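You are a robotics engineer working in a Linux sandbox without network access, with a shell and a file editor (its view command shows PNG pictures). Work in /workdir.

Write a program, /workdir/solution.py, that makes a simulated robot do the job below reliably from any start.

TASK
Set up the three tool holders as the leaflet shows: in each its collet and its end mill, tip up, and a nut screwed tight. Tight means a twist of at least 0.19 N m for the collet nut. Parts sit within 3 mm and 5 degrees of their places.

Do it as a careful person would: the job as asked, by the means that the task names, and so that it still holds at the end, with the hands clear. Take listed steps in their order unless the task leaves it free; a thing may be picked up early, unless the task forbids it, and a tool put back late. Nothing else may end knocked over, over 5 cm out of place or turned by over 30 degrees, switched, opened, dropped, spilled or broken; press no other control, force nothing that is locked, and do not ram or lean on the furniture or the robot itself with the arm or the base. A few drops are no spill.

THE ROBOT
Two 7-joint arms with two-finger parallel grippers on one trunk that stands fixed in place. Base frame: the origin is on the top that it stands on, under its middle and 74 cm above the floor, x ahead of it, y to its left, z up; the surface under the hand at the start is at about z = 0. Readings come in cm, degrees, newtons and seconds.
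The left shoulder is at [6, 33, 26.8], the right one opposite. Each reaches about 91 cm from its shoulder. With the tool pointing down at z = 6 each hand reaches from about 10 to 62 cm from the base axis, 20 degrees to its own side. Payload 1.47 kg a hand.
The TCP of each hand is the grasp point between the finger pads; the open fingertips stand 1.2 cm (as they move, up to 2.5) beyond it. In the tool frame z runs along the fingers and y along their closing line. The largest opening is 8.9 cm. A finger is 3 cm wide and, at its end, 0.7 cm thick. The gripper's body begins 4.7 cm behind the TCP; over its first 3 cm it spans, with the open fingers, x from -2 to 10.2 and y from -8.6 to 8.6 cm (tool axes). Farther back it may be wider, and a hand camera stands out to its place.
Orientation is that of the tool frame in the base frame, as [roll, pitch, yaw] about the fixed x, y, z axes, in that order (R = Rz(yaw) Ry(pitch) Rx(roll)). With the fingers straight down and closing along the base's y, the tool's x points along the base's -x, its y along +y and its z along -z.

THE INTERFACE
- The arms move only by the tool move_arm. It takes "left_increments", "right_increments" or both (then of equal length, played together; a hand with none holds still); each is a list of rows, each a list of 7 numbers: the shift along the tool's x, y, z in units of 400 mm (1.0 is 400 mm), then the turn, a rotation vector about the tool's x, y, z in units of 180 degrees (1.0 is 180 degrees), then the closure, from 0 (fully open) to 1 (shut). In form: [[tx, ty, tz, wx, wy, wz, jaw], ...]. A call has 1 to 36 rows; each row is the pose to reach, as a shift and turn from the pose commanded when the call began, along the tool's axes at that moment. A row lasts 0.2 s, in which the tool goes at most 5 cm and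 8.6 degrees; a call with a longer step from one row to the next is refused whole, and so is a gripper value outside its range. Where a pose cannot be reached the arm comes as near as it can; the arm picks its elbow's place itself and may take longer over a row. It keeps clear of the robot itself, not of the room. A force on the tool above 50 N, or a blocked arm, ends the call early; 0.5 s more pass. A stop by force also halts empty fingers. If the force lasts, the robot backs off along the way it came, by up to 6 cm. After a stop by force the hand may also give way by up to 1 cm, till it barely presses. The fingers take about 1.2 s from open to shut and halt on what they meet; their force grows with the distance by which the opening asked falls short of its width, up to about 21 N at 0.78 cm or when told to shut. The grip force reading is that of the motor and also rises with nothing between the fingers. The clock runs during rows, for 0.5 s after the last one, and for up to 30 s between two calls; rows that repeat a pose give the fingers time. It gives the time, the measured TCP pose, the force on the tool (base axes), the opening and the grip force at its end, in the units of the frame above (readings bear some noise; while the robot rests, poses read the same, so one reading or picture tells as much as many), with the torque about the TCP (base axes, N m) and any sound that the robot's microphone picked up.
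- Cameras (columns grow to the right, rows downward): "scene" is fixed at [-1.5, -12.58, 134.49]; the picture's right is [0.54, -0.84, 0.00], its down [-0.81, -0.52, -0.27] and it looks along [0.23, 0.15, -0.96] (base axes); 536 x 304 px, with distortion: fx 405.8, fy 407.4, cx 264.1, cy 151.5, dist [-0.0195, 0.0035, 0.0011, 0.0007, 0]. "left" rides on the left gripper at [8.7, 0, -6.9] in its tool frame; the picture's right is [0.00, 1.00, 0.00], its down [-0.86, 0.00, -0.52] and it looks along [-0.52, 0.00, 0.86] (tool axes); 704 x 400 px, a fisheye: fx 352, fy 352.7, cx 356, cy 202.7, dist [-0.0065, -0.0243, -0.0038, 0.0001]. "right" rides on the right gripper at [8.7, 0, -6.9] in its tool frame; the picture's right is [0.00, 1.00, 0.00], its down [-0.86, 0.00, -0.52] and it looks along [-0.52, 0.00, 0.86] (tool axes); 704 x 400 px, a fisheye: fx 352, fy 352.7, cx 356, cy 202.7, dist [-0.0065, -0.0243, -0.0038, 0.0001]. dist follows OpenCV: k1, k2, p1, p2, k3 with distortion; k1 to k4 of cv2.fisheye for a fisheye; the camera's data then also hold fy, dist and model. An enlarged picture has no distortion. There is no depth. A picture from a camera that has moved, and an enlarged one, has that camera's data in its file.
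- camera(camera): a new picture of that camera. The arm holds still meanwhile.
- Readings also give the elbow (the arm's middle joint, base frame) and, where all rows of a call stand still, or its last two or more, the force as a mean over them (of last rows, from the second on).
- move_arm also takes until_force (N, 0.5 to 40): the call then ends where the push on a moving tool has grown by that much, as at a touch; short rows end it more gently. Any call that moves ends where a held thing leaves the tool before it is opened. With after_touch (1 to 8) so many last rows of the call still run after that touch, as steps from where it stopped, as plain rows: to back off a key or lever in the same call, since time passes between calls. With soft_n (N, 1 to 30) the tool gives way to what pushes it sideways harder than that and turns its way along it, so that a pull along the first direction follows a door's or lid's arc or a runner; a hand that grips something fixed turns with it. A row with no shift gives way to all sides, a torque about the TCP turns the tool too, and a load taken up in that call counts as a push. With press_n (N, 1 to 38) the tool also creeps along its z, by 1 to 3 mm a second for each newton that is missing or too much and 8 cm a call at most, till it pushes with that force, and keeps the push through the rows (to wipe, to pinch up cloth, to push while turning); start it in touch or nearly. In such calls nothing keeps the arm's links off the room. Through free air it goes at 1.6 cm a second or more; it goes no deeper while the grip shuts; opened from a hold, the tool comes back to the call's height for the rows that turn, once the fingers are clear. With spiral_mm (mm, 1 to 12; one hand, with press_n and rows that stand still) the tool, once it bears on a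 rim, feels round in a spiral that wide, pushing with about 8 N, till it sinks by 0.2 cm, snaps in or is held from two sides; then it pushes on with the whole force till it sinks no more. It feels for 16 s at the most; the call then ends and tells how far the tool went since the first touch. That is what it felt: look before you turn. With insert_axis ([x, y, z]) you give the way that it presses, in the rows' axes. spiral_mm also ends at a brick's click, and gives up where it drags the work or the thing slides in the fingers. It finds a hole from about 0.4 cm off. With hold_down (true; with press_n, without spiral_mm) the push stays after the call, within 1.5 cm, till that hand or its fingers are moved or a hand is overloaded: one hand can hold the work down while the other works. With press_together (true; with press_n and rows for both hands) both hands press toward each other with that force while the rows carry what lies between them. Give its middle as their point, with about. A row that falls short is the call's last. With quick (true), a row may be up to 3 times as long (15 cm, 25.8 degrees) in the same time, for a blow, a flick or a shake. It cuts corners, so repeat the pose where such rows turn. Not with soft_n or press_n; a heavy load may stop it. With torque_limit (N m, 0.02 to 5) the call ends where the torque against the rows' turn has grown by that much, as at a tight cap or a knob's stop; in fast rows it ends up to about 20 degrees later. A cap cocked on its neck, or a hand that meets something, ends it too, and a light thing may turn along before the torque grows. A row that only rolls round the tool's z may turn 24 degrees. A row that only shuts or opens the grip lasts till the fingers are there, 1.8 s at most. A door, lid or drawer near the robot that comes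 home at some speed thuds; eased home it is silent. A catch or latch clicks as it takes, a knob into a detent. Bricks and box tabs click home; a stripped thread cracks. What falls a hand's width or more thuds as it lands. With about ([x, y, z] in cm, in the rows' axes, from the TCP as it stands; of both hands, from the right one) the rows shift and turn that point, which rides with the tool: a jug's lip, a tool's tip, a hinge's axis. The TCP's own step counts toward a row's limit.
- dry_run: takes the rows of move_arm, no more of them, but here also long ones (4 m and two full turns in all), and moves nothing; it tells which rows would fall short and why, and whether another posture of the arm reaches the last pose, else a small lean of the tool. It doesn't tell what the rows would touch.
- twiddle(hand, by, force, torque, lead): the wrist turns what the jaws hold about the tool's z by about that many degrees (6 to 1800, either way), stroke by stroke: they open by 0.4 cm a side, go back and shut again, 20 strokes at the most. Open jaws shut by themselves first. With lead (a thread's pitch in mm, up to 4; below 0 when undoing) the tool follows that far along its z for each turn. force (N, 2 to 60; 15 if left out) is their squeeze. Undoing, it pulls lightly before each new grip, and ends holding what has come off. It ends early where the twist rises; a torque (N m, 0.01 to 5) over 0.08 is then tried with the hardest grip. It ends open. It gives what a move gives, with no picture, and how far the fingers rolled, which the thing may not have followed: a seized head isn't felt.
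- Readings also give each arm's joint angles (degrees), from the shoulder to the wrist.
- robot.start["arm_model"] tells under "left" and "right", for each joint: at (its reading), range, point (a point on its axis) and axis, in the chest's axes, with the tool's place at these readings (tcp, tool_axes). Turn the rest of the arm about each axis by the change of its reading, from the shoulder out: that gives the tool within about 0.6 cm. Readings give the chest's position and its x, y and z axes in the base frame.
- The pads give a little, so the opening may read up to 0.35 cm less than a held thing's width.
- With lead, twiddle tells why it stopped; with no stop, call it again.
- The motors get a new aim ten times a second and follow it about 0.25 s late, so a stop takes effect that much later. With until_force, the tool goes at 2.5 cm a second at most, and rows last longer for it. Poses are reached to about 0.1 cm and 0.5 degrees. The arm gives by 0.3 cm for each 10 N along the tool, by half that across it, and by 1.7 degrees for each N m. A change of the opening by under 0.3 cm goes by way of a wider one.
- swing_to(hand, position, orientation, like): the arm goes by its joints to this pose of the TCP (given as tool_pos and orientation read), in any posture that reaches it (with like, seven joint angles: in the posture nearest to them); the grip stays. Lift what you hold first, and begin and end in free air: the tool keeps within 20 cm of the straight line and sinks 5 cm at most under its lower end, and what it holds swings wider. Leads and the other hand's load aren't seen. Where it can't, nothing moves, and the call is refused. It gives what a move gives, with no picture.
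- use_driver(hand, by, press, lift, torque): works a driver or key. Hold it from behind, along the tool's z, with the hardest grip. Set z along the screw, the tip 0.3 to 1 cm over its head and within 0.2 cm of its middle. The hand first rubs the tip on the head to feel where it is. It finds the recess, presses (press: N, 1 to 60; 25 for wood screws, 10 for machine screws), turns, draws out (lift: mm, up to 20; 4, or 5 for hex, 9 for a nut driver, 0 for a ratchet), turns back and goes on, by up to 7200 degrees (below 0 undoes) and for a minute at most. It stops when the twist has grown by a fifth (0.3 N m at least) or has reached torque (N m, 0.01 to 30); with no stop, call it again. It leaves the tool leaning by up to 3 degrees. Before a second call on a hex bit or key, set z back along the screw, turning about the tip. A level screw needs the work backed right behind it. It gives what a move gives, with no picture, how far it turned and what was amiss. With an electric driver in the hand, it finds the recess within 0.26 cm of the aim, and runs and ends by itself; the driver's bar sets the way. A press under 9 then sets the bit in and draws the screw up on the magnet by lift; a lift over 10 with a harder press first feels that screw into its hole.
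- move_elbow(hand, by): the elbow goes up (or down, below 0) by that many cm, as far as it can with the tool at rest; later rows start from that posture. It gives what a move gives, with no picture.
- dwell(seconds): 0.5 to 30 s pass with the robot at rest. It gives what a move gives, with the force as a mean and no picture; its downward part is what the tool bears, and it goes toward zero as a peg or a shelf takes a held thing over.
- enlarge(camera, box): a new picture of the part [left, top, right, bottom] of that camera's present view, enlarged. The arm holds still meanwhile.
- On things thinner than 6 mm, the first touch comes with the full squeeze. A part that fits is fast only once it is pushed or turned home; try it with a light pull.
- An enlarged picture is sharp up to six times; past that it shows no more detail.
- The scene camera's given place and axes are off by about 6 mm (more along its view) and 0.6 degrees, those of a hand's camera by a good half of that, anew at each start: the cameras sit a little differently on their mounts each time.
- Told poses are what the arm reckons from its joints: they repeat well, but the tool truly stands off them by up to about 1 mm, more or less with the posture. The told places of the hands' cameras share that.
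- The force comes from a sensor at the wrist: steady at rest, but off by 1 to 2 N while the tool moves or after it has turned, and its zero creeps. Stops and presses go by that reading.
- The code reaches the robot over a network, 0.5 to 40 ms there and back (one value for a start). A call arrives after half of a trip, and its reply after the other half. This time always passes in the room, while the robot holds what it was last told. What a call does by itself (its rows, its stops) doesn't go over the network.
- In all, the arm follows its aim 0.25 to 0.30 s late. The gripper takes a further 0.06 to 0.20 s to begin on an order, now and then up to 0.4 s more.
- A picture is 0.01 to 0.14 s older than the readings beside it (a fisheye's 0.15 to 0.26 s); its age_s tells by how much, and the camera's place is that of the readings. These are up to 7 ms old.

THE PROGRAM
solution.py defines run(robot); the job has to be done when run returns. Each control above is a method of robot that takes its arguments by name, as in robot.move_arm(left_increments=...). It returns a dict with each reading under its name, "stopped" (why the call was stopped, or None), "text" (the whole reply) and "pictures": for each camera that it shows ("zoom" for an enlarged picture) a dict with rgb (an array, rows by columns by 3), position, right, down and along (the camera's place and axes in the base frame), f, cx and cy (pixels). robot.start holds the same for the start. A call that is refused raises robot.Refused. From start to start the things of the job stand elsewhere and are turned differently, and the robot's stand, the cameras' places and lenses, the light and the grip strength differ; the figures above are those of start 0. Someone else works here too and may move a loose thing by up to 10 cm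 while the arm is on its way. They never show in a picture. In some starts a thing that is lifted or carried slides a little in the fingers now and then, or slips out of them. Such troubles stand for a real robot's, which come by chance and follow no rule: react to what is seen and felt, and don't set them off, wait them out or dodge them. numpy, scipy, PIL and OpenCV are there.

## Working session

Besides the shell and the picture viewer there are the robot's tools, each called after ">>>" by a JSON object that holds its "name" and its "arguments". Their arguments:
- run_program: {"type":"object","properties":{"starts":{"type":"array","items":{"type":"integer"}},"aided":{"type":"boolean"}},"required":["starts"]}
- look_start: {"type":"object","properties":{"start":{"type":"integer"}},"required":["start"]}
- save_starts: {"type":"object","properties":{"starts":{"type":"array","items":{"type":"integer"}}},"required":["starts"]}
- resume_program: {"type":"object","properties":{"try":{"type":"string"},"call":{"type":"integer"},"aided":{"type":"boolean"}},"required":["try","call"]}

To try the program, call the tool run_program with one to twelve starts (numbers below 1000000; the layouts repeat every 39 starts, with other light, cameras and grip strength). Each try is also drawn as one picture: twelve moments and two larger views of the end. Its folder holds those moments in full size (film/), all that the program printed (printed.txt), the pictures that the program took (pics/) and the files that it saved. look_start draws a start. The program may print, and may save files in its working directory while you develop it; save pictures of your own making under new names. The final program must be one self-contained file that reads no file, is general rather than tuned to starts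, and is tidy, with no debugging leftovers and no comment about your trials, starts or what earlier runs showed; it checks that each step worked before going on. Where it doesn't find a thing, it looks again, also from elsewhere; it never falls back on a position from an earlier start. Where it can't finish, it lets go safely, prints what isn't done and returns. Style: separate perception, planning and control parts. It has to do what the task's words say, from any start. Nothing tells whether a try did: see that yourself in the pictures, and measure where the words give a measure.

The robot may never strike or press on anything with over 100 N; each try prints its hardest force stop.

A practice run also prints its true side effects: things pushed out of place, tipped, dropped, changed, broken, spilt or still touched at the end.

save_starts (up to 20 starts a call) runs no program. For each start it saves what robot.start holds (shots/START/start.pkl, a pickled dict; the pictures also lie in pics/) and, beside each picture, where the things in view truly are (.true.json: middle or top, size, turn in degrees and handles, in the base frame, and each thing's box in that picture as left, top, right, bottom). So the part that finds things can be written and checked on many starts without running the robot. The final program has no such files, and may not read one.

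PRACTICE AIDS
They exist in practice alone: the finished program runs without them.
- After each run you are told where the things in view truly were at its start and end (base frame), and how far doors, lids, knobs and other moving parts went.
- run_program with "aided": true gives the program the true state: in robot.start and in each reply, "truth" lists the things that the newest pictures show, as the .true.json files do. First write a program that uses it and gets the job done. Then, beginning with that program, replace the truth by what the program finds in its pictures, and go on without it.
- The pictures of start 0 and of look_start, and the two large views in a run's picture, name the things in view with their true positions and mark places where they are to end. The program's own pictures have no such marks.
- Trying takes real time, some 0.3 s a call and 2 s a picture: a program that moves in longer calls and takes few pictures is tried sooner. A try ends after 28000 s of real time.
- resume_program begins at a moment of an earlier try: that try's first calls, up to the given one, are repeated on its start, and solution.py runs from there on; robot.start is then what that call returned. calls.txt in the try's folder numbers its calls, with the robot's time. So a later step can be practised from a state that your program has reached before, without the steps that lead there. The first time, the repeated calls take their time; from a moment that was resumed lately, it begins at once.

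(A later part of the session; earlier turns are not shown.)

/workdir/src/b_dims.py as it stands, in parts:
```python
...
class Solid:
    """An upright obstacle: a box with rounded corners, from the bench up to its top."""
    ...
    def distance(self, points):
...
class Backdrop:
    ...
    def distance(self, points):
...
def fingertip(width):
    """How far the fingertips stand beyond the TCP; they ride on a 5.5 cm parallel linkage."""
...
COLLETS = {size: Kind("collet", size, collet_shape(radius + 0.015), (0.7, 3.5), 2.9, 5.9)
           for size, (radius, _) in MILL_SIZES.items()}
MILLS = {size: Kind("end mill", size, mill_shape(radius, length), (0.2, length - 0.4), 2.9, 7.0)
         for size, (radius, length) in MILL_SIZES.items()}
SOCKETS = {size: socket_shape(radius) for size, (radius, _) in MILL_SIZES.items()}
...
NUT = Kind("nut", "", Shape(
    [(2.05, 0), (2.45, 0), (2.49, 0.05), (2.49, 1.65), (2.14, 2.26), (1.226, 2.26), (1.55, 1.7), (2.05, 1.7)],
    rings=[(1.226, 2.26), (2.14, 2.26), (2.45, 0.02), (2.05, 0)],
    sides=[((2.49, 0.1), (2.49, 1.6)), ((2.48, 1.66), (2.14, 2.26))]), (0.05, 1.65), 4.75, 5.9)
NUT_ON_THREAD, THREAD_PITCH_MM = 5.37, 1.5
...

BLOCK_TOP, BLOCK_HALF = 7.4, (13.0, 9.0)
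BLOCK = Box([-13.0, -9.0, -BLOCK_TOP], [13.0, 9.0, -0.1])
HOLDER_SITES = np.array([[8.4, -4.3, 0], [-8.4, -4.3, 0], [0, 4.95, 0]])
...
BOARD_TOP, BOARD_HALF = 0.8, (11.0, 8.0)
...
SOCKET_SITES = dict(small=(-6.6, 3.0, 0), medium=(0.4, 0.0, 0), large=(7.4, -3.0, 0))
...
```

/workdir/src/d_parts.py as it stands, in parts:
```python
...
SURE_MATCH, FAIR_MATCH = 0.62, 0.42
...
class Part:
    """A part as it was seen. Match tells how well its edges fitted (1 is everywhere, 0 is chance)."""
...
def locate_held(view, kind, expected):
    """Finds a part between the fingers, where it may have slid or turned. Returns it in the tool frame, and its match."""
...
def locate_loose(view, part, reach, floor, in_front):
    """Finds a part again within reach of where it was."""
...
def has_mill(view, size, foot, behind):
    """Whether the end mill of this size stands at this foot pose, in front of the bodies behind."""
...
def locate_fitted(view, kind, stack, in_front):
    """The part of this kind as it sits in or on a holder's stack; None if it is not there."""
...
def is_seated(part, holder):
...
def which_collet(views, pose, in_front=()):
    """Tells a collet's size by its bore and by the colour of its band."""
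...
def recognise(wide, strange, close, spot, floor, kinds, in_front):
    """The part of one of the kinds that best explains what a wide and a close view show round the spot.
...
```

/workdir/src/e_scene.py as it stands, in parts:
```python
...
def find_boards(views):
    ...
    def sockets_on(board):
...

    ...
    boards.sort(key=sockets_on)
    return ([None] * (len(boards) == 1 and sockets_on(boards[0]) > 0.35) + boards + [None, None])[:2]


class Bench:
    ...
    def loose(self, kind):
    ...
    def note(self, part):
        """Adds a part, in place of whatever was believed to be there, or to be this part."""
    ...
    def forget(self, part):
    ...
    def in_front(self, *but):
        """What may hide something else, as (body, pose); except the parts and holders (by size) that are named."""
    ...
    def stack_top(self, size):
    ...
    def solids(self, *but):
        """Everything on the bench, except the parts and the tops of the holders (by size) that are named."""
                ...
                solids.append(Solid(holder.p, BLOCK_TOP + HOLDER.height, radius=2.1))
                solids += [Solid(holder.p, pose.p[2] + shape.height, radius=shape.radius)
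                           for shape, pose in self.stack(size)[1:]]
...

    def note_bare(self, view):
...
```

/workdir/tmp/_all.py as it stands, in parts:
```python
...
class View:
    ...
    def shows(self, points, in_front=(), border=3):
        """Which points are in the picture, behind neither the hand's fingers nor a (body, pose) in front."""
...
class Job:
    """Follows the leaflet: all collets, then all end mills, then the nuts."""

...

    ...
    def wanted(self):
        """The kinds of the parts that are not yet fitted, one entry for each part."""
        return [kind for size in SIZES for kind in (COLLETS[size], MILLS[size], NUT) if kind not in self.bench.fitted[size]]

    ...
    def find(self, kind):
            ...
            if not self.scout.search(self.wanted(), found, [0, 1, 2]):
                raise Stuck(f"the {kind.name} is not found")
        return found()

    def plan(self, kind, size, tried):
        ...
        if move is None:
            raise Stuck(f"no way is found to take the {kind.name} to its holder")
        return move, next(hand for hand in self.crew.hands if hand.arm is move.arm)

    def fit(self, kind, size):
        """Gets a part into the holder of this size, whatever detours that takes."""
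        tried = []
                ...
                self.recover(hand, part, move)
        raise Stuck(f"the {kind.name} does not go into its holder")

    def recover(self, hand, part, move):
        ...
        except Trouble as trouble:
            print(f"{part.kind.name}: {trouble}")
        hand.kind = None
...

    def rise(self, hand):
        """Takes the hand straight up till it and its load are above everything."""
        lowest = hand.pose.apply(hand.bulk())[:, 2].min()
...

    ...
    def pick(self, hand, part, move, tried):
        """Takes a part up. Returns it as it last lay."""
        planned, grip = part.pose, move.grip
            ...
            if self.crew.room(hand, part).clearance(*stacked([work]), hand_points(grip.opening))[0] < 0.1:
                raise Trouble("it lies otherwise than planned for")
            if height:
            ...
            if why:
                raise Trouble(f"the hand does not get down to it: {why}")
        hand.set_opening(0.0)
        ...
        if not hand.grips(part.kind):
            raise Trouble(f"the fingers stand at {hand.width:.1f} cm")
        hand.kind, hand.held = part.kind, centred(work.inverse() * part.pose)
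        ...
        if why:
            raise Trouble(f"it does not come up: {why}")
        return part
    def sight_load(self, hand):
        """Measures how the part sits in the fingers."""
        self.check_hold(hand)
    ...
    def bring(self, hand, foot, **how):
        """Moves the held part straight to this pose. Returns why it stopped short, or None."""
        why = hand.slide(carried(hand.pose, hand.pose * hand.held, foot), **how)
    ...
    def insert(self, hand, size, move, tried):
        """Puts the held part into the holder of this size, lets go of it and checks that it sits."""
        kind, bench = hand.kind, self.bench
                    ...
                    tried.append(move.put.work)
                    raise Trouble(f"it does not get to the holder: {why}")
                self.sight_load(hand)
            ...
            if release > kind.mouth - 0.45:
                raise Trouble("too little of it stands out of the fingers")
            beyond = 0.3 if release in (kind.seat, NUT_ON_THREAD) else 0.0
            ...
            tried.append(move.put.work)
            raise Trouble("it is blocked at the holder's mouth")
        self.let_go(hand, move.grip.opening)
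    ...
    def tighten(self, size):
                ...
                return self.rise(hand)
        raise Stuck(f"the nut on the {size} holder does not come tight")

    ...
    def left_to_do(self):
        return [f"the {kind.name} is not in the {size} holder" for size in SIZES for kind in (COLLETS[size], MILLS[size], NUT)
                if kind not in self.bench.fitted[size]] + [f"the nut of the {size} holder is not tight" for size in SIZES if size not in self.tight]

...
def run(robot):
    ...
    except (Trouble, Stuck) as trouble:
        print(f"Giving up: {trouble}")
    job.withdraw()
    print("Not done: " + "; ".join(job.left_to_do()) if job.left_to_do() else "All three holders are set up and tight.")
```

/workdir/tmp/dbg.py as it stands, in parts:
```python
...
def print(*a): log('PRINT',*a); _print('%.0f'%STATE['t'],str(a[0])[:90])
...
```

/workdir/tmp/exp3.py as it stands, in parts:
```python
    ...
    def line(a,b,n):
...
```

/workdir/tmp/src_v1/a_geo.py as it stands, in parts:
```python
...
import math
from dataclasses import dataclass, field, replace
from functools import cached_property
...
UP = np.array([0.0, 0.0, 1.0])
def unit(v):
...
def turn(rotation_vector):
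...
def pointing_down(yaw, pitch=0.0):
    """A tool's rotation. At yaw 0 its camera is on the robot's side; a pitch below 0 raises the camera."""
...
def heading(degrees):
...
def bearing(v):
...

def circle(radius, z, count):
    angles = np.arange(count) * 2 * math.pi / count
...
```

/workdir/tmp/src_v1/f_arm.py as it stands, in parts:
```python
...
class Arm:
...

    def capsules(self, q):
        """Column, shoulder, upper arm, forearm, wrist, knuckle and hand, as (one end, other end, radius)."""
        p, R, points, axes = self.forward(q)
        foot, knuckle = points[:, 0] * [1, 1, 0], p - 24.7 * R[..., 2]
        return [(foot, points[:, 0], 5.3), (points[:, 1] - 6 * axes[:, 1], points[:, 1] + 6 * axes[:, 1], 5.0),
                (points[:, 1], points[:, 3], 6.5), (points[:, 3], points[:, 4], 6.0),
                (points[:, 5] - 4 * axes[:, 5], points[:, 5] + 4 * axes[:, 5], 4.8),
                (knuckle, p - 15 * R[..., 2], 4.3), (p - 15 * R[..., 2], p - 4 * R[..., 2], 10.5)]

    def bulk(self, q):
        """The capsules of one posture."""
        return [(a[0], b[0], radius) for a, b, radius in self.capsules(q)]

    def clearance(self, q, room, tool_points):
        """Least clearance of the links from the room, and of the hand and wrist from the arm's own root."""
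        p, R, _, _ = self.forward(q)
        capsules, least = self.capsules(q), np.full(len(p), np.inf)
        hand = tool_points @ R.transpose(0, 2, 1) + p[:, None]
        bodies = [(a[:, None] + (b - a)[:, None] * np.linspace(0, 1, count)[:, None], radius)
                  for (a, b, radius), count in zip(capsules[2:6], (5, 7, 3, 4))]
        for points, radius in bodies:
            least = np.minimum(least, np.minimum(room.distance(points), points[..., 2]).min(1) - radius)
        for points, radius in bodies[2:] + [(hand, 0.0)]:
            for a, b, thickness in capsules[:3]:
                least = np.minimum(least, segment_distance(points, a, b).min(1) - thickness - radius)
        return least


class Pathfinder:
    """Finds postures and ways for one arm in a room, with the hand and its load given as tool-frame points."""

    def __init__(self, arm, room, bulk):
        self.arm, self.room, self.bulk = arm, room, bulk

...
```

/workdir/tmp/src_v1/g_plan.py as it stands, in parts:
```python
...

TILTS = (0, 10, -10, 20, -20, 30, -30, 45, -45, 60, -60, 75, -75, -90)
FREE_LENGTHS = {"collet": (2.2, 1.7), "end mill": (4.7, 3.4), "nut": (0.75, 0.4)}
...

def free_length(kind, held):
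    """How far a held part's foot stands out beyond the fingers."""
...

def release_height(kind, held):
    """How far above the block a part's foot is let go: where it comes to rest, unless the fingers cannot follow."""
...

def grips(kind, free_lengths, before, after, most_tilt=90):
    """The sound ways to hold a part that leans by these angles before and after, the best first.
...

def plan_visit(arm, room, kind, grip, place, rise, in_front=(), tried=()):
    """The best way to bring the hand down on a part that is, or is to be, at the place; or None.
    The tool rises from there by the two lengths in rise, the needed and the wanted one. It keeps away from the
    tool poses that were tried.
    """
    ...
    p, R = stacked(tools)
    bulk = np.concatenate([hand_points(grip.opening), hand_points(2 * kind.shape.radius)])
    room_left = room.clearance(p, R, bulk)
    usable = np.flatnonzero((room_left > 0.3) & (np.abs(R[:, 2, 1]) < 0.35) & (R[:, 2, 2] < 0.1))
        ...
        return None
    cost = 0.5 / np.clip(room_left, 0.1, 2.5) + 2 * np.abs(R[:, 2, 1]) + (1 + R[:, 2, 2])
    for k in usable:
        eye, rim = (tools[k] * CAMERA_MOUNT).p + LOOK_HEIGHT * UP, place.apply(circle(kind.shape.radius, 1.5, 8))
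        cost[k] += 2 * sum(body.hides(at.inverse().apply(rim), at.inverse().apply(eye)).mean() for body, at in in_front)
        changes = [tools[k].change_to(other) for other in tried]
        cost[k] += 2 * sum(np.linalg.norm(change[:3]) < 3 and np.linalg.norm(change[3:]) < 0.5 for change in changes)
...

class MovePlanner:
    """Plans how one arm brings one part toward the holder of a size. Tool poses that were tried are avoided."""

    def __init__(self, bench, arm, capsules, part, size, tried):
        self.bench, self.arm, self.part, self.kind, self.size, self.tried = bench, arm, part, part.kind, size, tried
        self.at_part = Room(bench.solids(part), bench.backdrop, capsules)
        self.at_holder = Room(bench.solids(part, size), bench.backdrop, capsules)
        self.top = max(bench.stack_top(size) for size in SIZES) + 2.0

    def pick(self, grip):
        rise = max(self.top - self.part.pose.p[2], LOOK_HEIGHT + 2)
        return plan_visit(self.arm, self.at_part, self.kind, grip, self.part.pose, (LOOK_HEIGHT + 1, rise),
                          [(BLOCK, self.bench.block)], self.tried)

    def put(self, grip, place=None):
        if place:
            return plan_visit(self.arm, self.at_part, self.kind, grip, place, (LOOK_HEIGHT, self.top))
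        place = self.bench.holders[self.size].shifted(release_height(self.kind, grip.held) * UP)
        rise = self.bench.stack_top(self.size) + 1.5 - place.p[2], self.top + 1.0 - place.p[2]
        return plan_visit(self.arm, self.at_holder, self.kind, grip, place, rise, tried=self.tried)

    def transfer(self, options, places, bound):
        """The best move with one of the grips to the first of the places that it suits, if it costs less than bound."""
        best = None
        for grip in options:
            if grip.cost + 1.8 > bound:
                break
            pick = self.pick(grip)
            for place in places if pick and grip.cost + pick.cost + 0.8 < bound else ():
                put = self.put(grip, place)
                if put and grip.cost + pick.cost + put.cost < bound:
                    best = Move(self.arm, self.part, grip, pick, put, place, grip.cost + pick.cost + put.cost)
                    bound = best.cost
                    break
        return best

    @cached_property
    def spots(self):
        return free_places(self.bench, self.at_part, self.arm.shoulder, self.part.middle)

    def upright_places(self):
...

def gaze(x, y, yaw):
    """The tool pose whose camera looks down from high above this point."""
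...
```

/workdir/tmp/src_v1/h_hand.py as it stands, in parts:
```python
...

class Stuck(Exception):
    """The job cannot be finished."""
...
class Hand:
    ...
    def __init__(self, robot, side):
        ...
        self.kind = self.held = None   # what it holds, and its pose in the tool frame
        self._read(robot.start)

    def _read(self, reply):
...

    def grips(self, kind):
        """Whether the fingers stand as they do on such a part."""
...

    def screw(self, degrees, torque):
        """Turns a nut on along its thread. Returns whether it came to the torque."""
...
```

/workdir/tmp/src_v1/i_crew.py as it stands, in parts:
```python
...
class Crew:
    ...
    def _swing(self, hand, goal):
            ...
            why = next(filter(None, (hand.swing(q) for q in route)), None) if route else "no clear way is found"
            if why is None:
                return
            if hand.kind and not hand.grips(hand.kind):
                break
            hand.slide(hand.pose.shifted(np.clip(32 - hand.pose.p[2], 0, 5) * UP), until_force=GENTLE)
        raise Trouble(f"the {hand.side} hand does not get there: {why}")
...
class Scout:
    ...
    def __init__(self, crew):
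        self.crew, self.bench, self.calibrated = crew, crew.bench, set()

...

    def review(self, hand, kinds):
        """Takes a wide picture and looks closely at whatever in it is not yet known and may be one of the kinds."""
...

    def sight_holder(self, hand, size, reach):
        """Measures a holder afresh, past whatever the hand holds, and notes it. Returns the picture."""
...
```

```bash
cd /workdir && cat > tmp/ed.py <<'EOF'
def edit(p, pairs):
    s=open(p).read()
    for a,b in pairs:
        if isinstance(a,tuple):
            i=s.index(a[0]); j=s.index(a[1],i) if a[1] else len(s); s=s[:i]+b+s[j:]
        else:
            assert s.count(a)==1,(p,a,s.count(a)); s=s.replace(a,b)
    open(p,'w').write(s)
EOF
python - <<'EOF'
exec(open('tmp/ed.py').read())
edit('src/e_scene.py',[('sockets_on(boards[0]) > 0.35','sockets_on(boards[0]) > 0.28')])
edit('src/f_arm.py',[
(('    def capsules(self, q):','class Pathfinder'),'''    def capsules(self, q):
        """Foot, column, shoulder, upper arm, forearm, wrist, knuckle and hand, as (one end, other end, radius).

        The first two include the distance that the robot keeps from them.
        """
        p, R, points, axes = self.forward(q)
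        foot, knuckle = points[:, 0] * [1, 1, 0], p - 24.7 * R[..., 2]
        return [(foot, foot + 9 * UP, 8.1), (foot, points[:, 0], 7.2),
                (points[:, 1] - 6 * axes[:, 1], points[:, 1] + 6 * axes[:, 1], 5.0),
                (points[:, 1], points[:, 3], 6.5), (points[:, 3], points[:, 4], 6.0),
                (points[:, 5] - 4 * axes[:, 5], points[:, 5] + 4 * axes[:, 5], 4.8),
                (knuckle, p - 15 * R[..., 2], 4.3), (p - 15 * R[..., 2], p - 4 * R[..., 2], 10.5)]

    def bulk(self, q):
        """The capsules of one posture that the other arm must keep out of."""
        return [(a[0], b[0], radius + 3.0 * (k > 1)) for k, (a, b, radius) in enumerate(self.capsules(q))]

    def clearance(self, q, room, tool_points):
        """Least clearance of the links from the room, and of the hand and wrist from the arm's own root."""
        p, R, _, _ = self.forward(q)
        capsules, least = self.capsules(q), np.full(len(p), np.inf)
        hand = tool_points @ R.transpose(0, 2, 1) + p[:, None]
        bodies = [(a[:, None] + (b - a)[:, None] * np.linspace(0, 1, count)[:, None], radius)
                  for (a, b, radius), count in zip(capsules[3:7], (5, 7, 3, 4))]
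        for points, radius in bodies:
            least = np.minimum(least, np.minimum(room.distance(points), points[..., 2]).min(1) - radius)
        for points, radius in bodies[2:] + [(hand, 0.0)]:
            for a, b, thickness in capsules[:4]:
                least = np.minimum(least, segment_distance(points, a, b).min(1) - thickness - radius)
        return least


''')])

edit('src/g_plan.py',[
('75, -75, -90)','75, -75, 90, -90)'),
(('def free_length','def release_height'),'''def is_endwise(held):
    """Whether the fingers press on a part's ends rather than on its sides."""
    return abs(held.axis[1]) > 0.7


def held_width(kind, held):
    return kind.shape.height if is_endwise(held) else 2 * kind.shape.radius


def free_length(kind, held):
    """How far a held part's foot stands out beyond the fingers."""
    tip = fingertip(held_width(kind, held))
    return held.inverse().apply([[x, 0, z] for x in (-1.6, 1.6) for z in (tip, tip - 4)])[:, 2].min()


def centred(kind, held):
    """The pose that a part takes once the fingers have shut on it: midway between the pads and flat against them."""
    half, axis = kind.shape.height / 2, unit(held.axis * ([0, 1, 0] if is_endwise(held) else [1, 0, 1]))
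    return carried(held, held, Pose.along(held.at(half) * [1, 0, 1] - half * axis, axis))


'''),
(('def grips(kind','def plan_visit'),'''def side_grips(kind, free_lengths, before, after, most_tilt=90, from_foot=False):
    """The sound ways to hold a part by its sides, when it leans by these angles before and after.

    The hand comes from the part's top or its foot, and may be tilted against it about the closing line.
    """
    width, height, found = 2 * kind.shape.radius, kind.shape.height, []
    tip, barrel = fingertip(width), np.arange(*kind.barrel, 0.05)[:, None] * UP
    flip = Pose(height * UP, turn([math.pi, 0, 0])) if from_foot else Pose(np.zeros(3))
    leans = np.abs(180 * from_foot - np.array([before, after]))
    for tilt, (rank, free) in itertools.product(TILTS, enumerate(free_lengths)):
        R, off_upright = pointing_down(0, tilt), np.abs(leans - abs(tilt))
        if abs(tilt) > most_tilt or off_upright.max() > 96:
            continue
        level = free + 1.6 * abs(math.sin(math.radians(tilt)))
        for aside in (0.0, 0.6, -0.6) if abs(tilt) < 25 else np.sign(tilt) * np.array([-0.8, -0.4, 0.0, 0.3, 0.7, 1.1]):
            held = Pose(np.array([aside, 0, level]) - tip * R[:, 2], R).inverse() * flip
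            x, _, z = held.apply(barrel).T
            inside = np.minimum(1.5 - np.abs(x), np.minimum(tip - z, z - tip + 3.5))
            touch = 0.05 * (inside > 0.05).sum()
            if touch >= 0.75 and inside.max() > 0.3:
                cost = (off_upright / 50 + (off_upright / 70) ** 2).sum() + 0.7 * rank + max(0.0, 1.3 - touch) \\
                    + max(0.0, 0.8 - inside.max()) + 0.5 * abs(aside) * (abs(tilt) < 25)
                found += [Grip(held, width + 1.6, cost), Grip(held, width + 0.8, cost + 0.8)]
    return found


def end_grips(kind):
    """The ways to hold a lying collet or nut by its ends."""
    width, found = kind.shape.height, []
    for depth, aside in itertools.product((0.7, 0.2), (0.0, 0.7, -0.7)):
        held = Pose.along([aside, -width / 2, fingertip(width) - depth], [0, 1, 0])
        for way in (held, Pose.along(held.at(width), -held.axis)):
            found += [Grip(way, width + spare, 2.5 - depth + abs(aside) / 2 - spare / 2) for spare in (1.6, 0.8)]
    return found


def load_points(kind, held):
    """Points on the outside of the hand and of the part that it holds."""
    shape = kind.shape
    part = np.concatenate([circle(shape.radius, z, 8) for z in np.linspace(0, shape.height, 4)])
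    return np.concatenate([hand_points(held_width(kind, held)), held.apply(part)])


'''),
('''def plan_visit(arm, room, kind, grip, place, rise, in_front=(), tried=()):''','''def plan_visit(arm, room, kind, grip, place, rise, shunned, in_front=()):'''),
('''    tool poses that were tried.''','''    shunned tool poses.'''),
('hand_points(2 * kind.shape.radius)])\n    room_left','hand_points(held_width(kind, grip.held))])\n    room_left'),
('''+ (1 + R[:, 2, 2])
''','''+ (1 + R[:, 2, 2]) + 0.2 * len(shunned)
'''),
('for other in tried]','for other in shunned]'),
(('class MovePlanner','def gaze'),'''class MovePlanner:
    """Plans how one arm brings one part toward the holder of a size, keeping away from the shunned tool poses."""

    def __init__(self, bench, arm, capsules, part, size, shunned):
        self.bench, self.arm, self.part, self.kind, self.size = bench, arm, part, part.kind, size
        self.shunned = shunned
        self.at_part = Room(bench.solids(part), bench.backdrop, capsules)
        self.at_holder = Room(bench.solids(part, size), bench.backdrop, capsules)
        self.top = max(bench.stack_top(size) for size in SIZES) + 2.0

    def pick(self, grip):
        rise = LOOK_HEIGHT + 1, max(self.top - self.part.pose.p[2], LOOK_HEIGHT + 2)
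        return plan_visit(self.arm, self.at_part, self.kind, grip, self.part.pose, rise, self.shunned,
                          [(BLOCK, self.bench.block)])

    def put(self, grip, place=None):
        if place:
            return plan_visit(self.arm, self.at_part, self.kind, grip, place, (LOOK_HEIGHT, self.top), self.shunned)
        place = self.bench.holders[self.size].shifted(release_height(self.kind, grip.held) * UP)
        rise = self.bench.stack_top(self.size) + 1.5 - place.p[2], self.top + 1.0 - place.p[2]
        return plan_visit(self.arm, self.at_holder, self.kind, grip, place, rise, self.shunned)

    def transfer(self, options, places, bound):
        """The best move with one of the grips to the first of the places that it suits, if it costs less than bound."""
        best = None
        for grip in sorted(options, key=lambda grip: grip.cost):
            if grip.cost + 1.8 > bound:
                break
            pick = self.pick(grip)
            for place in places if pick and grip.cost + pick.cost + 0.8 < bound else ():
                put = self.put(grip, place)
                if put and grip.cost + pick.cost + put.cost < bound:
                    best = Move(self.arm, self.part, grip, pick, put, place, grip.cost + pick.cost + put.cost)
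                    bound = best.cost
                    break
        return best

    @cached_property
    def spots(self):
        return free_places(self.bench, self.at_part, self.arm.shoulder, self.part.middle)

    def upright_places(self):
        return [Pose(spot) for spot in self.spots if self.kind.sort != "end mill"]

    def lying_places(self):
        shape, places = self.kind.shape, []
        for spot, by in itertools.product(self.spots, (90, -90, 0, 180)):
            axis = heading(bearing(spot - self.arm.shoulder) + by)
            places.append(Pose.along(spot + shape.radius * UP - axis * shape.height / 2, axis))
        return places

    def straight(self, bound):
        sort = self.kind.sort
        options = side_grips(self.kind, FREE_LENGTHS[sort], self.part.pose.tilt, 0, 90 if sort == "end mill" else 45)
        return self.transfer(options, [None], bound)

    def stand_up(self, bound):
        options = side_grips(self.kind, LOOSE_FREE_LENGTHS[self.kind.sort], self.part.pose.tilt, 0)
        return self.transfer(options, self.upright_places(), bound)

    def lay_down(self, bound):
        sort, tilt = self.kind.sort, self.part.pose.tilt
        options = [grip for from_foot in (False, True)
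                   for grip in side_grips(self.kind, LOOSE_FREE_LENGTHS[sort], tilt, 90, from_foot=from_foot)]
        options += end_grips(self.kind) if abs(tilt - 90) < 20 and sort != "end mill" else []
        return self.transfer(options, self.lying_places(), bound)

    def way_out(self, grip):
        """The best visit and place for putting down the part that is held with this grip; or None."""
        places = [self.part.pose] + self.upright_places() + self.lying_places()
        visits = [(self.put(grip, place), place) for place in places]
        return min(((visit, place) for visit, place in visits if visit), default=None,
                   key=lambda way: way[0].cost + way[1].tilt / 60)


def best_move(planners):
    """Straight into the holder; or, where that is awkward, first upright or else lying on a free place."""
    def cheapest(way, bound):
        best = None
        for planner in planners:
            best = way(planner, best.cost - 0.3 if best else bound) or best
            if best and best.cost < 3.5:
                break
        return best

    move = cheapest(MovePlanner.straight, 10.0)
    if move is None or move.cost > 6.0:
        move = cheapest(MovePlanner.stand_up, move.cost - 1.5 if move else 9.0) or move
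    return move or cheapest(MovePlanner.lay_down, 11.0)


'''),
])

edit('src/h_hand.py',[
('''class Stuck(Exception):''','''class Slip(Trouble):
    """The hand has lost what it held."""


class Stuck(Exception):'''),
('''        self._read(robot.start)
''','''        self.shunned = []              # tool poses at which the present step went wrong
        self._read(robot.start)
'''),
(('    def grips(self, kind):','    def screw'),'''    def holds(self):
        """Whether the fingers stand as they do on the part that they took."""
        return self.kind is not None and abs(self.width - held_width(self.kind, self.held) + 0.08) < 0.3

    def check_hold(self):
        if self.kind and not self.holds():
            raise Slip("it has slipped out of the fingers")

    def let_go(self, opening):
        self.set_opening(opening)
        self.kind = None

'''),
])

edit('src/i_crew.py',[
('''            if why is None:
                return
            if hand.kind and not hand.grips(hand.kind):
                break
''','''            hand.check_hold()
            if why is None:
                return
'''),
('''        self.crew, self.bench, self.calibrated = crew, crew.bench, set()''','''        self.crew, self.bench = crew, crew.bench
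        self.refuted = []   # places where a part was believed to be and was not'''),
(('    def review(self','    def sight_holder'),'''    def review(self, hand, kinds, needed=0.76):
        """Takes a wide picture and looks closely at whatever in it is not yet known and may be one of the kinds."""
        bench, wide = self.bench, hand.look()
        bench.note_bare(wide)

        def is_near(point):
            return np.linalg.norm((point - wide.camera.p)[:2]) < 0.62 * (wide.camera.p - point)[2] + 3 \\
                and wide.shows(point[None], [(BLOCK, bench.block)], 25)[0]

        for size in SIZES if bench.mill_board else ():
            site = bench.mill_board.apply(SOCKET_SITES[size])
            if MILLS[size] in kinds and not bench.loose(MILLS[size]) and is_near(site + 3 * UP):
                self.look_at_socket(hand, size, site)
        kinds = [kind for kind in dict.fromkeys(kinds) if kind.sort != "end mill"
                 or (not bench.loose(kind) and (kind in bench.out_of_socket or not bench.mill_board))]
        faintest, looked_at = 0.15 if any(kind.sort == "end mill" for kind in kinds) else 0.3, []
        while kinds and len(looked_at) < 7:
            strange = bench.strange(wide)
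            spots = [(point, floor) for sure, point, floor in bench.spots(wide, strange)
                     if sure > faintest and is_near(point) and not is_among(point, looked_at)]
            if not spots:
                return
            point, floor = spots[0]
            looked_at.append(point)
            part, evidence = recognise(wide, strange, hand.zoom(point, 5.5), point, floor, kinds, bench.in_front())
            if evidence > needed + 0.2 * is_among(part.middle, self.refuted):
                bench.note(part)

    def look_at_socket(self, hand, size, site):
        bench, view = self.bench, hand.zoom(site + 3 * UP, 5.5)
        part = locate_loose(view, Part(MILLS[size], Pose(site), 0.0, True), 2.0, BOARD_TOP, bench.in_front())
        if part.match > FAIR_MATCH and has_mill(view, size, part.pose, [(SOCKETS[size], part.pose)]):
            bench.note(part)
        else:
            bench.out_of_socket.add(MILLS[size])

    def search(self, kinds, enough, ranks):
        """Goes from station to station, ever less choosy, till enough() holds. Returns whether it does."""
        for rank, hand in itertools.product(ranks, self.crew.hands):
            for pose in stations(hand.arm)[rank]:
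                if enough():
                    return True
                if self.crew.go(hand, [pose]):
                    self.review(hand, kinds, (0.76, 0.7, 0.55)[rank])
        return enough()

    def confirm(self, hand, part, reach):
        """Measures a part afresh from where the hand is, and notes it."""
        bench, size = self.bench, part.kind.size
        bench.forget(part)
        view = hand.zoom(part.middle, max(part.shape.radius, part.shape.height / 2) + reach + 1.0)
        seen = locate_loose(view, part, reach, bench.floor(part.middle), bench.in_front())
        if seen.match < FAIR_MATCH or (seen.in_socket and not has_mill(view, size, seen.pose, [(SOCKETS[size], seen.pose)])):
            self.refuted.append(part.middle)
            raise Trouble("it is not seen where it was")
        if seen.kind.sort == "collet":
            seen = replace(seen, kind=which_collet([view], seen.pose, bench.in_front()))
        bench.note(seen)
        if seen.kind is not part.kind:
            raise Trouble(f"what lies there is the {seen.kind.name}")
        return seen

    def sight_fitted(self, hand, kind, size):
        """The part of this kind as it sits in or on the holder under the hand; None if it is not there."""
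        view, stack = self.sight_holder(hand, size, 0.6), self.bench.stack(size)
        return locate_fitted(view, kind, stack[:1 + steps(size).index(kind)], self.bench.in_front(size))

    def examine(self, hand, kind, size):
        """Notes a part as fitted if it sits properly in the holder, or as loose if it is only perched on it."""
        part = self.sight_fitted(hand, kind, size)
        if part and is_seated(part, self.bench.holders[size]):
            self.bench.fitted[size].append(kind)
        elif part:
            self.bench.note(part)

    def inspect(self, kind):
        """Goes to see whether a part of this kind has come to rest in a holder that is waiting for one."""
        for size, holder in list(self.bench.holders.items()):
            if steps(size)[len(self.bench.fitted[size]):][:1] == [kind]:
                poses = [Pose(holder.at(17.0), pointing_down(yaw)) for yaw in range(0, 360, 30)]
                for hand in self.crew.nearest_first(holder.p):
                    with suppress(Trouble):
                        if self.crew.go(hand, poses):
                            self.examine(hand, kind, size)
                            break

'''),
])
edit('src/a_geo.py',[('from dataclasses','from contextlib import suppress\nfrom dataclasses'),
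('def circle(','''def is_among(point, others):
    return any(np.linalg.norm(point - other) < 2.0 for other in others)


def circle(''')])
edit('src/b_dims.py',[('''
BLOCK_TOP, BLOCK_HALF''','''

def steps(size):
    """What goes into the holder of this size, in the leaflet's order."""
    return [COLLETS[size], MILLS[size], NUT]


BLOCK_TOP, BLOCK_HALF''')])
edit('src/e_scene.py',[('''                solids += [Solid(holder.p, pose.p[2] + shape.height, radius=shape.radius)''','''                solids += [Solid(holder.p, pose.p[2] + shape.height, radius=max(shape.radius, 1.5))''')])
EOF
cat > src/j_job.py <<'EOF'


# ======================================================================================
# Control: the job
# ======================================================================================

class Job:
    """Follows the leaflet: all collets, then all end mills, then the nuts."""

    def __init__(self, robot):
        self.crew = Crew(robot)
        self.bench, self.scout = self.crew.bench, Scout(self.crew)
        self.tight = set()

    def run(self):
        self.scout.survey()
        for hand in self.crew.hands:
            self.scout.calibrate(hand)
        self.scout.search(self.wanted(), lambda: all(map(self.accounted_for, self.wanted())), [0])
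        for kinds in (COLLETS, MILLS):
            for size in SIZES:
                self.fit(kinds[size], size)
        for size in SIZES:
            self.fit(NUT, size)
            self.tighten(size)

    def wanted(self):
        """The kinds of the parts that are not yet fitted, one entry for each part."""
        return [kind for size in SIZES for kind in steps(size) if kind not in self.bench.fitted[size]]

    def accounted_for(self, kind):
        return len(self.bench.loose(kind)) >= self.wanted().count(kind)

    def find(self, kind):
        """Looks for the parts of this kind whose place is not known: in the holders, then all over the bench."""
        def found():
            return self.accounted_for(kind)
        if not found():
            self.scout.inspect(kind)
        if not self.scout.search(self.wanted(), found, [0, 1]):
            self.scout.survey()
            if not self.scout.search(self.wanted(), found, [2, 0]) and not self.bench.loose(kind):
                raise Stuck(f"the {kind.name} is not found")

    def planner(self, hand, part, size):
        return MovePlanner(self.bench, hand.arm, self.crew.other_arm(hand), part, size, hand.shunned)

    def plan(self, kind, size):
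        """The best move for a part of this kind, or None."""
        parts = sorted(self.bench.loose(kind), key=lambda part: part.pose.tilt - min(
            np.linalg.norm(part.middle - base) for base in self.bench.bases))
        return best_move([self.planner(hand, part, size) for part in parts for hand in self.crew.nearest_first(part.middle)])

    def start_afresh(self):
        for hand in self.crew.hands:
            hand.shunned = []

    def fit(self, kind, size):
        """Gets a part into the holder of this size, whatever detours that takes."""
        self.start_afresh()
        dead_ends = 0
        for _ in range(16):
            self.find(kind)
            if kind in self.bench.fitted[size]:
                return
            move = self.plan(kind, size)
            if move:
                self.carry_out(move, size)
                if kind in self.bench.fitted[size]:
                    return
                continue
            dead_ends += 1
            if dead_ends > 2:
                raise Stuck(f"no way is found to take the {kind.name} to its holder")
            self.start_afresh()
            for part in self.bench.loose(kind):
                self.bench.forget(part)
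        raise Stuck(f"the {kind.name} does not go into its holder")

    def carry_out(self, move, size):
        """Makes a move. If it goes wrong, the hand ends empty and up, and what lies round it is looked at."""
        hand, part, visit = next(hand for hand in self.crew.hands if hand.arm is move.arm), move.part, move.pick
        try:
            part = self.pick(hand, move)
            visit = move.put
            if move.place is None:
                self.insert(hand, size, move)
            else:
                self.set_down(hand, move.put, move.place, move.grip.opening, False)
        except Trouble as trouble:
            print(f"{part.kind.name}: {trouble}")
            hand.shunned += [] if isinstance(trouble, Slip) else [visit.work]
            self.put_back(hand, part, size, move.grip.opening)
            hand.let_go(max(hand.width, move.grip.opening))
            self.rise(hand)
            self.scout.review(hand, self.wanted())

    def put_back(self, hand, part, size, opening):
        """Puts down what the hand still holds: where it was, or on a free place."""
        for _ in range(4):
            if not hand.holds():
                return
            self.rise(hand)
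            way = self.planner(hand, part, size).way_out(Grip(hand.held, opening, 0.0))
            if way is None:
                break
            visit, place = way
            try:
                self.set_down(hand, visit, place, opening, part.in_socket and place is part.pose)
            except Trouble as trouble:
                print(f"{part.kind.name}: {trouble}")
                hand.shunned.append(visit.work)
        if hand.holds():
            hand.slide(hand.pose.shifted(-hand.pose.p[2] * UP), step=0.4, until_force=GENTLE / 2)

    def rise(self, hand):
        """Takes the hand straight up till it and its load are above everything."""
        lowest = hand.pose.apply(hand.bulk())[:, 2].min()
        by = max(self.bench.stack_top(size) for size in SIZES) + 1.5 - lowest
        if by > 0.5:
            hand.slide(hand.pose.shifted(by * UP), step=2.5)

    def pick(self, hand, move):
        """Takes a part up. Returns it as it last lay."""
        part, planned, grip = move.part, move.part.pose, move.grip
        self.crew.travel(hand, move.pick.q)
        hover = hand.pose
        hand.set_opening(grip.opening)
        if not hand.faces(part.middle):
            hand.slide(move.pick.work.shifted(LOOK_HEIGHT * UP), step=0.6, rest=3, until_force=GENTLE)
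        part = self.scout.confirm(hand, part, 1.5)
        self.scout.review(hand, self.wanted())
        for height in (LOOK_HEIGHT, 0.0):
            work = carried(move.pick.work, planned, part.pose)
            if self.crew.room(hand, part).clearance(*stacked([work]), hand_points(grip.opening))[0] < 0.1:
                raise Trouble("it lies otherwise than planned for")
            if height:
                why = hand.slide(work.shifted(height * UP), step=2.0, rest=3)
                part = part if why else self.scout.confirm(hand, part, 0.5)
            else:
                along_pads = unit(UP - work.R[:, 1] * work.R[2, 1])
                why = hand.slide(work.shifted(4.5 * along_pads)) or hand.slide(work, step=0.6, until_force=GENTLE)
            if why:
                raise Trouble(f"the hand does not get down to it: {why}")
        hand.set_opening(0.0)
        self.bench.forget(part)
        hand.kind, hand.held = part.kind, centred(part.kind, work.inverse() * part.pose)
        if not hand.holds():
            raise Trouble(f"the fingers stand at {hand.width:.1f} cm")
        why = hand.slide(work.shifted(3.0 * UP), step=0.6, until_force=2 * GENTLE) \
            or hand.slide(work.shifted((hover.p - work.p)[2] * UP), step=2.0)
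        hand.check_hold()
        if why:
            raise Trouble(f"it does not come up: {why}")
        return part

    def sight_load(self, hand):
        """Measures how the part sits in the fingers."""
        kind = hand.kind
        if not is_endwise(hand.held):
            view = hand.zoom((hand.pose * hand.held).at(min(2.5, kind.shape.height / 2)), 4.2)
            held, score = locate_held(view, kind, hand.held)
            hand.held = held if score > FAIR_MATCH else hand.held
        hand.check_hold()

    def bring(self, hand, foot, **how):
        """Moves the held part straight to this pose. Returns why it stopped short, or None."""
        why = hand.slide(carried(hand.pose, hand.pose * hand.held, foot), **how)
        hand.check_hold()
        return why

    def set_down(self, hand, visit, place, opening, in_socket):
        """Puts the held part down at a place on the bench."""
        kind = hand.kind
        self.crew.travel(hand, visit.q)
        self.sight_load(hand)
        why = self.bring(hand, place.shifted(3.5 * UP), step=0.8, rest=3, until_force=GENTLE)
        if not why:
            self.sight_load(hand)
            why = self.bring(hand, place.shifted(3.2 * UP)) \
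                or self.bring(hand, place.shifted(-0.4 * UP), step=0.3, until_force=GENTLE / 2)
        pose = hand.pose * hand.held
        if pose.p[2] - place.p[2] > (2.0 if in_socket else 0.9):
            raise Trouble(f"it does not get down to the bench: {why}")
        self.bench.note(Part(kind, place if in_socket else pose, FAIR_MATCH, in_socket))
        hand.let_go(opening)
        self.rise(hand)

    def insert(self, hand, size, move):
        """Puts the held part into the holder of this size, lets go of it and checks that it sits."""
        kind, bench = hand.kind, self.bench
        self.crew.travel(hand, move.put.q)
        self.sight_load(hand)
        self.scout.sight_holder(hand, size, 1.2)
        heights = [bench.stack_top(size) - BLOCK_TOP + 1.0] + [kind.mouth + 1.0] * (kind is NUT)
        for attempt in range(4):
            for height in heights:
                why = self.bring(hand, bench.holders[size].shifted(height * UP), step=0.8, rest=3, until_force=GENTLE)
                if why:
                    raise Trouble(f"it does not get to the holder: {why}")
                self.sight_load(hand)
                self.scout.sight_holder(hand, size, 0.3)
                self.bring(hand, bench.holders[size].shifted(height * UP))
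            heights = heights[-1:]
            holder, release = bench.holders[size], release_height(kind, hand.held)
            if release > kind.mouth - 0.45:
                raise Trouble("too little of it stands out of the fingers")
            beyond = 0.3 if release in (kind.seat, NUT_ON_THREAD) else 0.0
            self.bring(hand, holder.shifted((release - beyond) * UP), step=0.3, until_force=GENTLE)
            if attempt >= 1 and (hand.pose * hand.held).p[2] - holder.p[2] > release + 0.28:
                hand.feel_in()
                hand.check_hold()
            if (hand.pose * hand.held).p[2] - holder.p[2] < release + 0.28:
                break
        else:
            raise Trouble("it is blocked at the holder's mouth")
        hand.let_go(move.grip.opening)
        hand.slide(hand.pose.shifted(max(LOOK_HEIGHT, bench.stack_top(size) - hand.pose.p[2] + 3) * UP), step=1.5, rest=3)
        self.scout.examine(hand, kind, size)
        if kind not in bench.fitted[size]:
            raise Trouble("it is not seen to sit properly in the holder")
        self.rise(hand)

    def tighten(self, size):
        """Screws the nut on a holder down till it takes the torque."""
        self.start_afresh()
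        grip = replace(min(side_grips(NUT, [0.75], 0, 0), key=lambda grip: grip.cost), opening=7.4)
        for _ in range(5):
            place, ways = self.bench.holders[size].shifted(NUT_ON_THREAD * UP), []
            for hand in self.crew.hands:
                rise = LOOK_HEIGHT + 1, LOOK_HEIGHT + 2
                visit = plan_visit(hand.arm, self.crew.room(hand, size), NUT, grip, place, rise, hand.shunned)
                ways += [(visit, hand)] if visit else []
            if not ways:
                break
            visit, hand = min(ways, key=lambda way: way[0].cost + np.linalg.norm(way[1].pose.p - place.p) / 60)
            try:
                self.screw_down(hand, size, visit, grip)
                self.tight.add(size)
                return
            except Trouble as trouble:
                print(f"nut: {trouble}")
                hand.shunned.append(visit.work)
            finally:
                self.rise(hand)
        raise Stuck(f"the nut on the {size} holder does not come tight")

    def screw_down(self, hand, size, visit, grip):
        """Turns the nut by whole turns, following it down, and checks that it ends low and at the torque."""
        self.crew.travel(hand, visit.q)
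        hand.set_opening(grip.opening)
        height, at_torque = self.nut_height(hand, size), False
        for _ in range(6):
            place = self.bench.holders[size].shifted(max(height, NUT.seat + 0.1) * UP)
            work = carried(hand.pose, hand.pose * grip.held, place)
            why = hand.slide(work.shifted(max(0.0, (hand.pose.p - work.p)[2]) * UP)) \
                or hand.slide(work, step=0.6, until_force=GENTLE)
            if why:
                raise Trouble(f"the hand does not get down to it: {why}")
            at_torque = hand.screw(360, TIGHT_TORQUE)
            if hand.stopped:
                break
            height -= THREAD_PITCH_MM / 10
        hand.set_opening(grip.opening)
        hand.slide(work.shifted((LOOK_HEIGHT + 1) * UP), step=1.5, rest=3)
        if not at_torque or self.nut_height(hand, size) > NUT.seat + 0.15:
            raise Trouble("it is not screwed home")

    def nut_height(self, hand, size):
        nut = self.scout.sight_fitted(hand, NUT, size)
        if nut is None:
            raise Trouble("it is not seen on the holder")
        return nut.pose.p[2] - BLOCK_TOP

    def left_to_do(self):
        missing = [f"the {size} holder lacks its {kind.sort}"
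                   for size in SIZES for kind in steps(size) if kind not in self.bench.fitted[size]]
        return missing + [f"the nut of the {size} holder is not tight" for size in SIZES if size not in self.tight]

    def withdraw(self):
        for hand in self.crew.hands:
            try:
                self.crew.send_aside(hand)
            except Trouble as trouble:
                print(trouble)


def run(robot):
    job = Job(robot)
    try:
        job.run()
    except (Trouble, Stuck, robot.Refused) as trouble:
        print(f"Giving up: {trouble}")
    job.withdraw()
    print("Not done: " + "; ".join(job.left_to_do()) if job.left_to_do() else "All three holders are set up and tight.")
EOF
sed -i 's/return nut.pose.p\[2\] - BLOCK_TOP/return nut.pose.p[2] - self.bench.holders[size].p[2]/' src/j_job.py
time python tmp/t12.py 1 2 18 34 22
```

```text
Traceback (most recent call last):
  File "/workdir/tmp/t12.py", line 17, in <module>
    B=bench(s); t0=time.time(); out=[]
  File "/workdir/tmp/t12.py", line 10, in bench
    B=true_bench(s)
  File "<string>", line 17, in true_bench
NameError: name 'COLLET_BOARD_HALF' is not defined

real	0m0.734s
user	0m0.555s
sys	0m0.085s
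```

```bash
cd /workdir && sed -i 's/COLLET_BOARD_HALF/np.array([11,8.5])/' tmp/simbench.py && (python tmp/t12.py $(seq 0 19) > tmp/a.txt & python tmp/t12.py $(seq 20 38) > tmp/b.txt; wait); cat tmp/a.txt tmp/b.txt | cut -c1-330
```

```text
0 7s L nut (19,26) t0 gt30 fr0.4 o1.6 c2.6+1.1+0.8
1 10s L nut (21,23) t11 gt45 fr0.4 o1.6 c3.2+1.7+1.0
2 9s L nut (20,30) t10 gt30 fr0.4 o1.6 c2.3+1.5+0.8
3 7s L nut (19,27) t0 gt30 fr0.4 o1.6 c2.6+1.1+0.8
4 16s L nut (23,31) t10 gt30 fr0.4 o1.6 c2.3+1.3+0.9
6 6s L nut (21,33) t11 gt30 fr0.4 o1.6 c2.3+1.6+0.8
7 10s L nut (25,32) t0 gt30 fr0.4 o1.6 c2.6+1.2+0.9
8 6s L nut (19,28) t0 gt30 fr0.4 o1.6 c2.6+1.1+1.0
9 11s L large co (34,19) t90 ->0 gt45 fr1.0 o1.6 c2.7+2.0+1.0 | L large co (36,13) t0 gt-0 fr2.2 o1.6 c0.1+0.7+0.8
10 12s L nut (21,43) t0 gt10 fr0.4 o1.6 c1.5+2.2+0.6 | L nut (18,28) t0 gt30 fr0.4 o1.6 c2.6+1.2+0.8
12 24s L medium c (49,24) t90 ->90 gt90 fr-0.1 o1.6 c0.1+1.1+0.9 | L medium c (52,19) t90 ->90 gt90 fr-0.1 o1.6 c0.0+0.9+0.9 | L medium c (52,19) t90 ->90 gt90 fr-0.1 o1.6 c0.0+0.9+0.9 | L nut (19,28) t0 gt30 fr0.4 o1.6 c2.6+1.2+0.9
13 27s R medium c (49,17) t90 ->0 gt-60 fr1.0 o1.6 c2.8+1.7+2.6 | R medium c (50,-12) t0 gt-0 fr2.2 o1.6 c0.1+0.7+0.6 | L nut (23,23) t14 gt30 fr0.4 o1.6 c2.2+1.5+1.0
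14 6s L nut (19,22) t0 gt20 fr0.4 o1.6 c2.4+1.2+0.8
15 7s L nut (20,26) t11 gt30 fr0.4 o1.6 c2.3+1.4+0.8
16 9s L nut (18,35) t0 gt30 fr0.4 o1.6 c2.6+1.4+0.8
18 16s L small co (16,30) t0 gt30 fr1.7 o1.6 c2.7+2.5+0.9 | L nut (16,23) t11 gt30 fr0.4 o1.6 c2.3+2.9+0.7
19 48s L medium c (38,8) t90 ->90 gt90 fr-0.1 o1.6 c0.5+1.3+1.2 | L medium c (17,8) t90 ->90 gt90 fr-0.1 o1.6 c0.1+1.2+1.2 | L medium c (15,8) t90 ->90 gt90 fr-0.1 o1.6 c0.1+1.2+1.2 | L nut (26,30) t18 gt10 fr0.4 o1.6 c1.5+2.1+0.7 | L nut (18,28) t0 gt30 fr0.4 o1.6 c2.6+1.3+0.9
20 10s L large co (35,42) t90 ->0 gt45 fr1.0 o1.6 c2.7+1.6+1.0 | L large co (40,46) t0 gt-0 fr2.2 o1.6 c0.1+0.7+0.6 | L nut (18,35) t0 gt30 fr0.4 o1.6 c2.6+1.4+0.8
21 16s L nut (19,26) t0 gt20 fr0.4 o1.6 c2.4+1.3+0.8
22 25s L nut (17,40) t11 gt20 fr0.4 o1.6 c2.1+2.6+0.7 | L nut (16,30) t12 ->90 gt-75 fr0.4 o1.6 c2.9+6.7+1.3 | L nut (24,46) t90 gt-45 fr0.4 o1.6 c3.6+1.6+1.4
23 7s L nut (20,34) t10 gt30 fr0.4 o1.6 c2.3+1.5+0.9
24 10s L nut (17,33) t0 gt30 fr0.4 o1.6 c2.9+1.9+0.8
26 20s L small co (12,23) t0 gt20 fr1.7 o1.6 c1.8+2.2+0.7 | L nut (19,36) t12 gt20 fr0.4 o1.6 c2.1+2.4+0.7
27 14s L small co (11,24) t0 ->0 gt30 fr1.0 o1.6 c1.7+2.2+1.0 | L small co (20,16) t0 gt10 fr2.2 o1.6 c0.8+1.0+0.7
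28 14s L nut (20,23) t11 gt30 fr0.4 o1.6 c2.3+1.2+0.9
30 15s L nut (13,22) t0 gt30 fr0.4 o1.6 c2.6+1.4+0.9
32 12s L small co (18,33) t0 gt30 fr2.2 o1.6 c1.8+1.7+0.8 | L nut (26,29) t0 gt10 fr0.4 o1.6 c1.5+2.3+0.7
33 15s L nut (16,26) t12 gt30 fr0.4 o1.6 c2.6+3.2+0.9
34 19s L medium c (28,33) t90 ->0 gt45 fr1.0 o1.6 c2.7+2.4+0.9 | L medium c (28,43) t0 gt-0 fr2.2 o1.6 c0.1+1.2+0.7 | L large co (34,34) t90 ->0 gt-60 fr1.0 o1.6 c2.8+1.3+1.7 | L large co (32,44) t0 gt-0 fr2.2 o1.6 c0.1+0.9+0.6
35 14s L nut (22,39) t0 gt20 fr0.4 o1.6 c2.4+1.1+0.8
36 13s L nut (12,15) t0 gt-10 fr0.4 o1.6 c1.5+1.9+0.8
37 17s L nut (17,19) t16 gt30 fr0.4 o1.6 c2.2+1.9+0.8
38 26s L small co (14,12) t90 ->0 gt45 fr1.0 o1.6 c2.7+2.3+0.9 | L small co (29,31) t0 gt-0 fr2.2 o1.6 c0.1+1.4+0.7 | L medium c (31,5) t46 ->0 gt45 fr1.0 o1.6 c2.1+1.3+1.4 | L medium c (44,13) t0 gt-0 fr2.2 o1.6 c0.1+0.7+0.7 | L nut (16,26) t0 gt30 fr0.4 o1.6 c2.6+1.5+1.0
```

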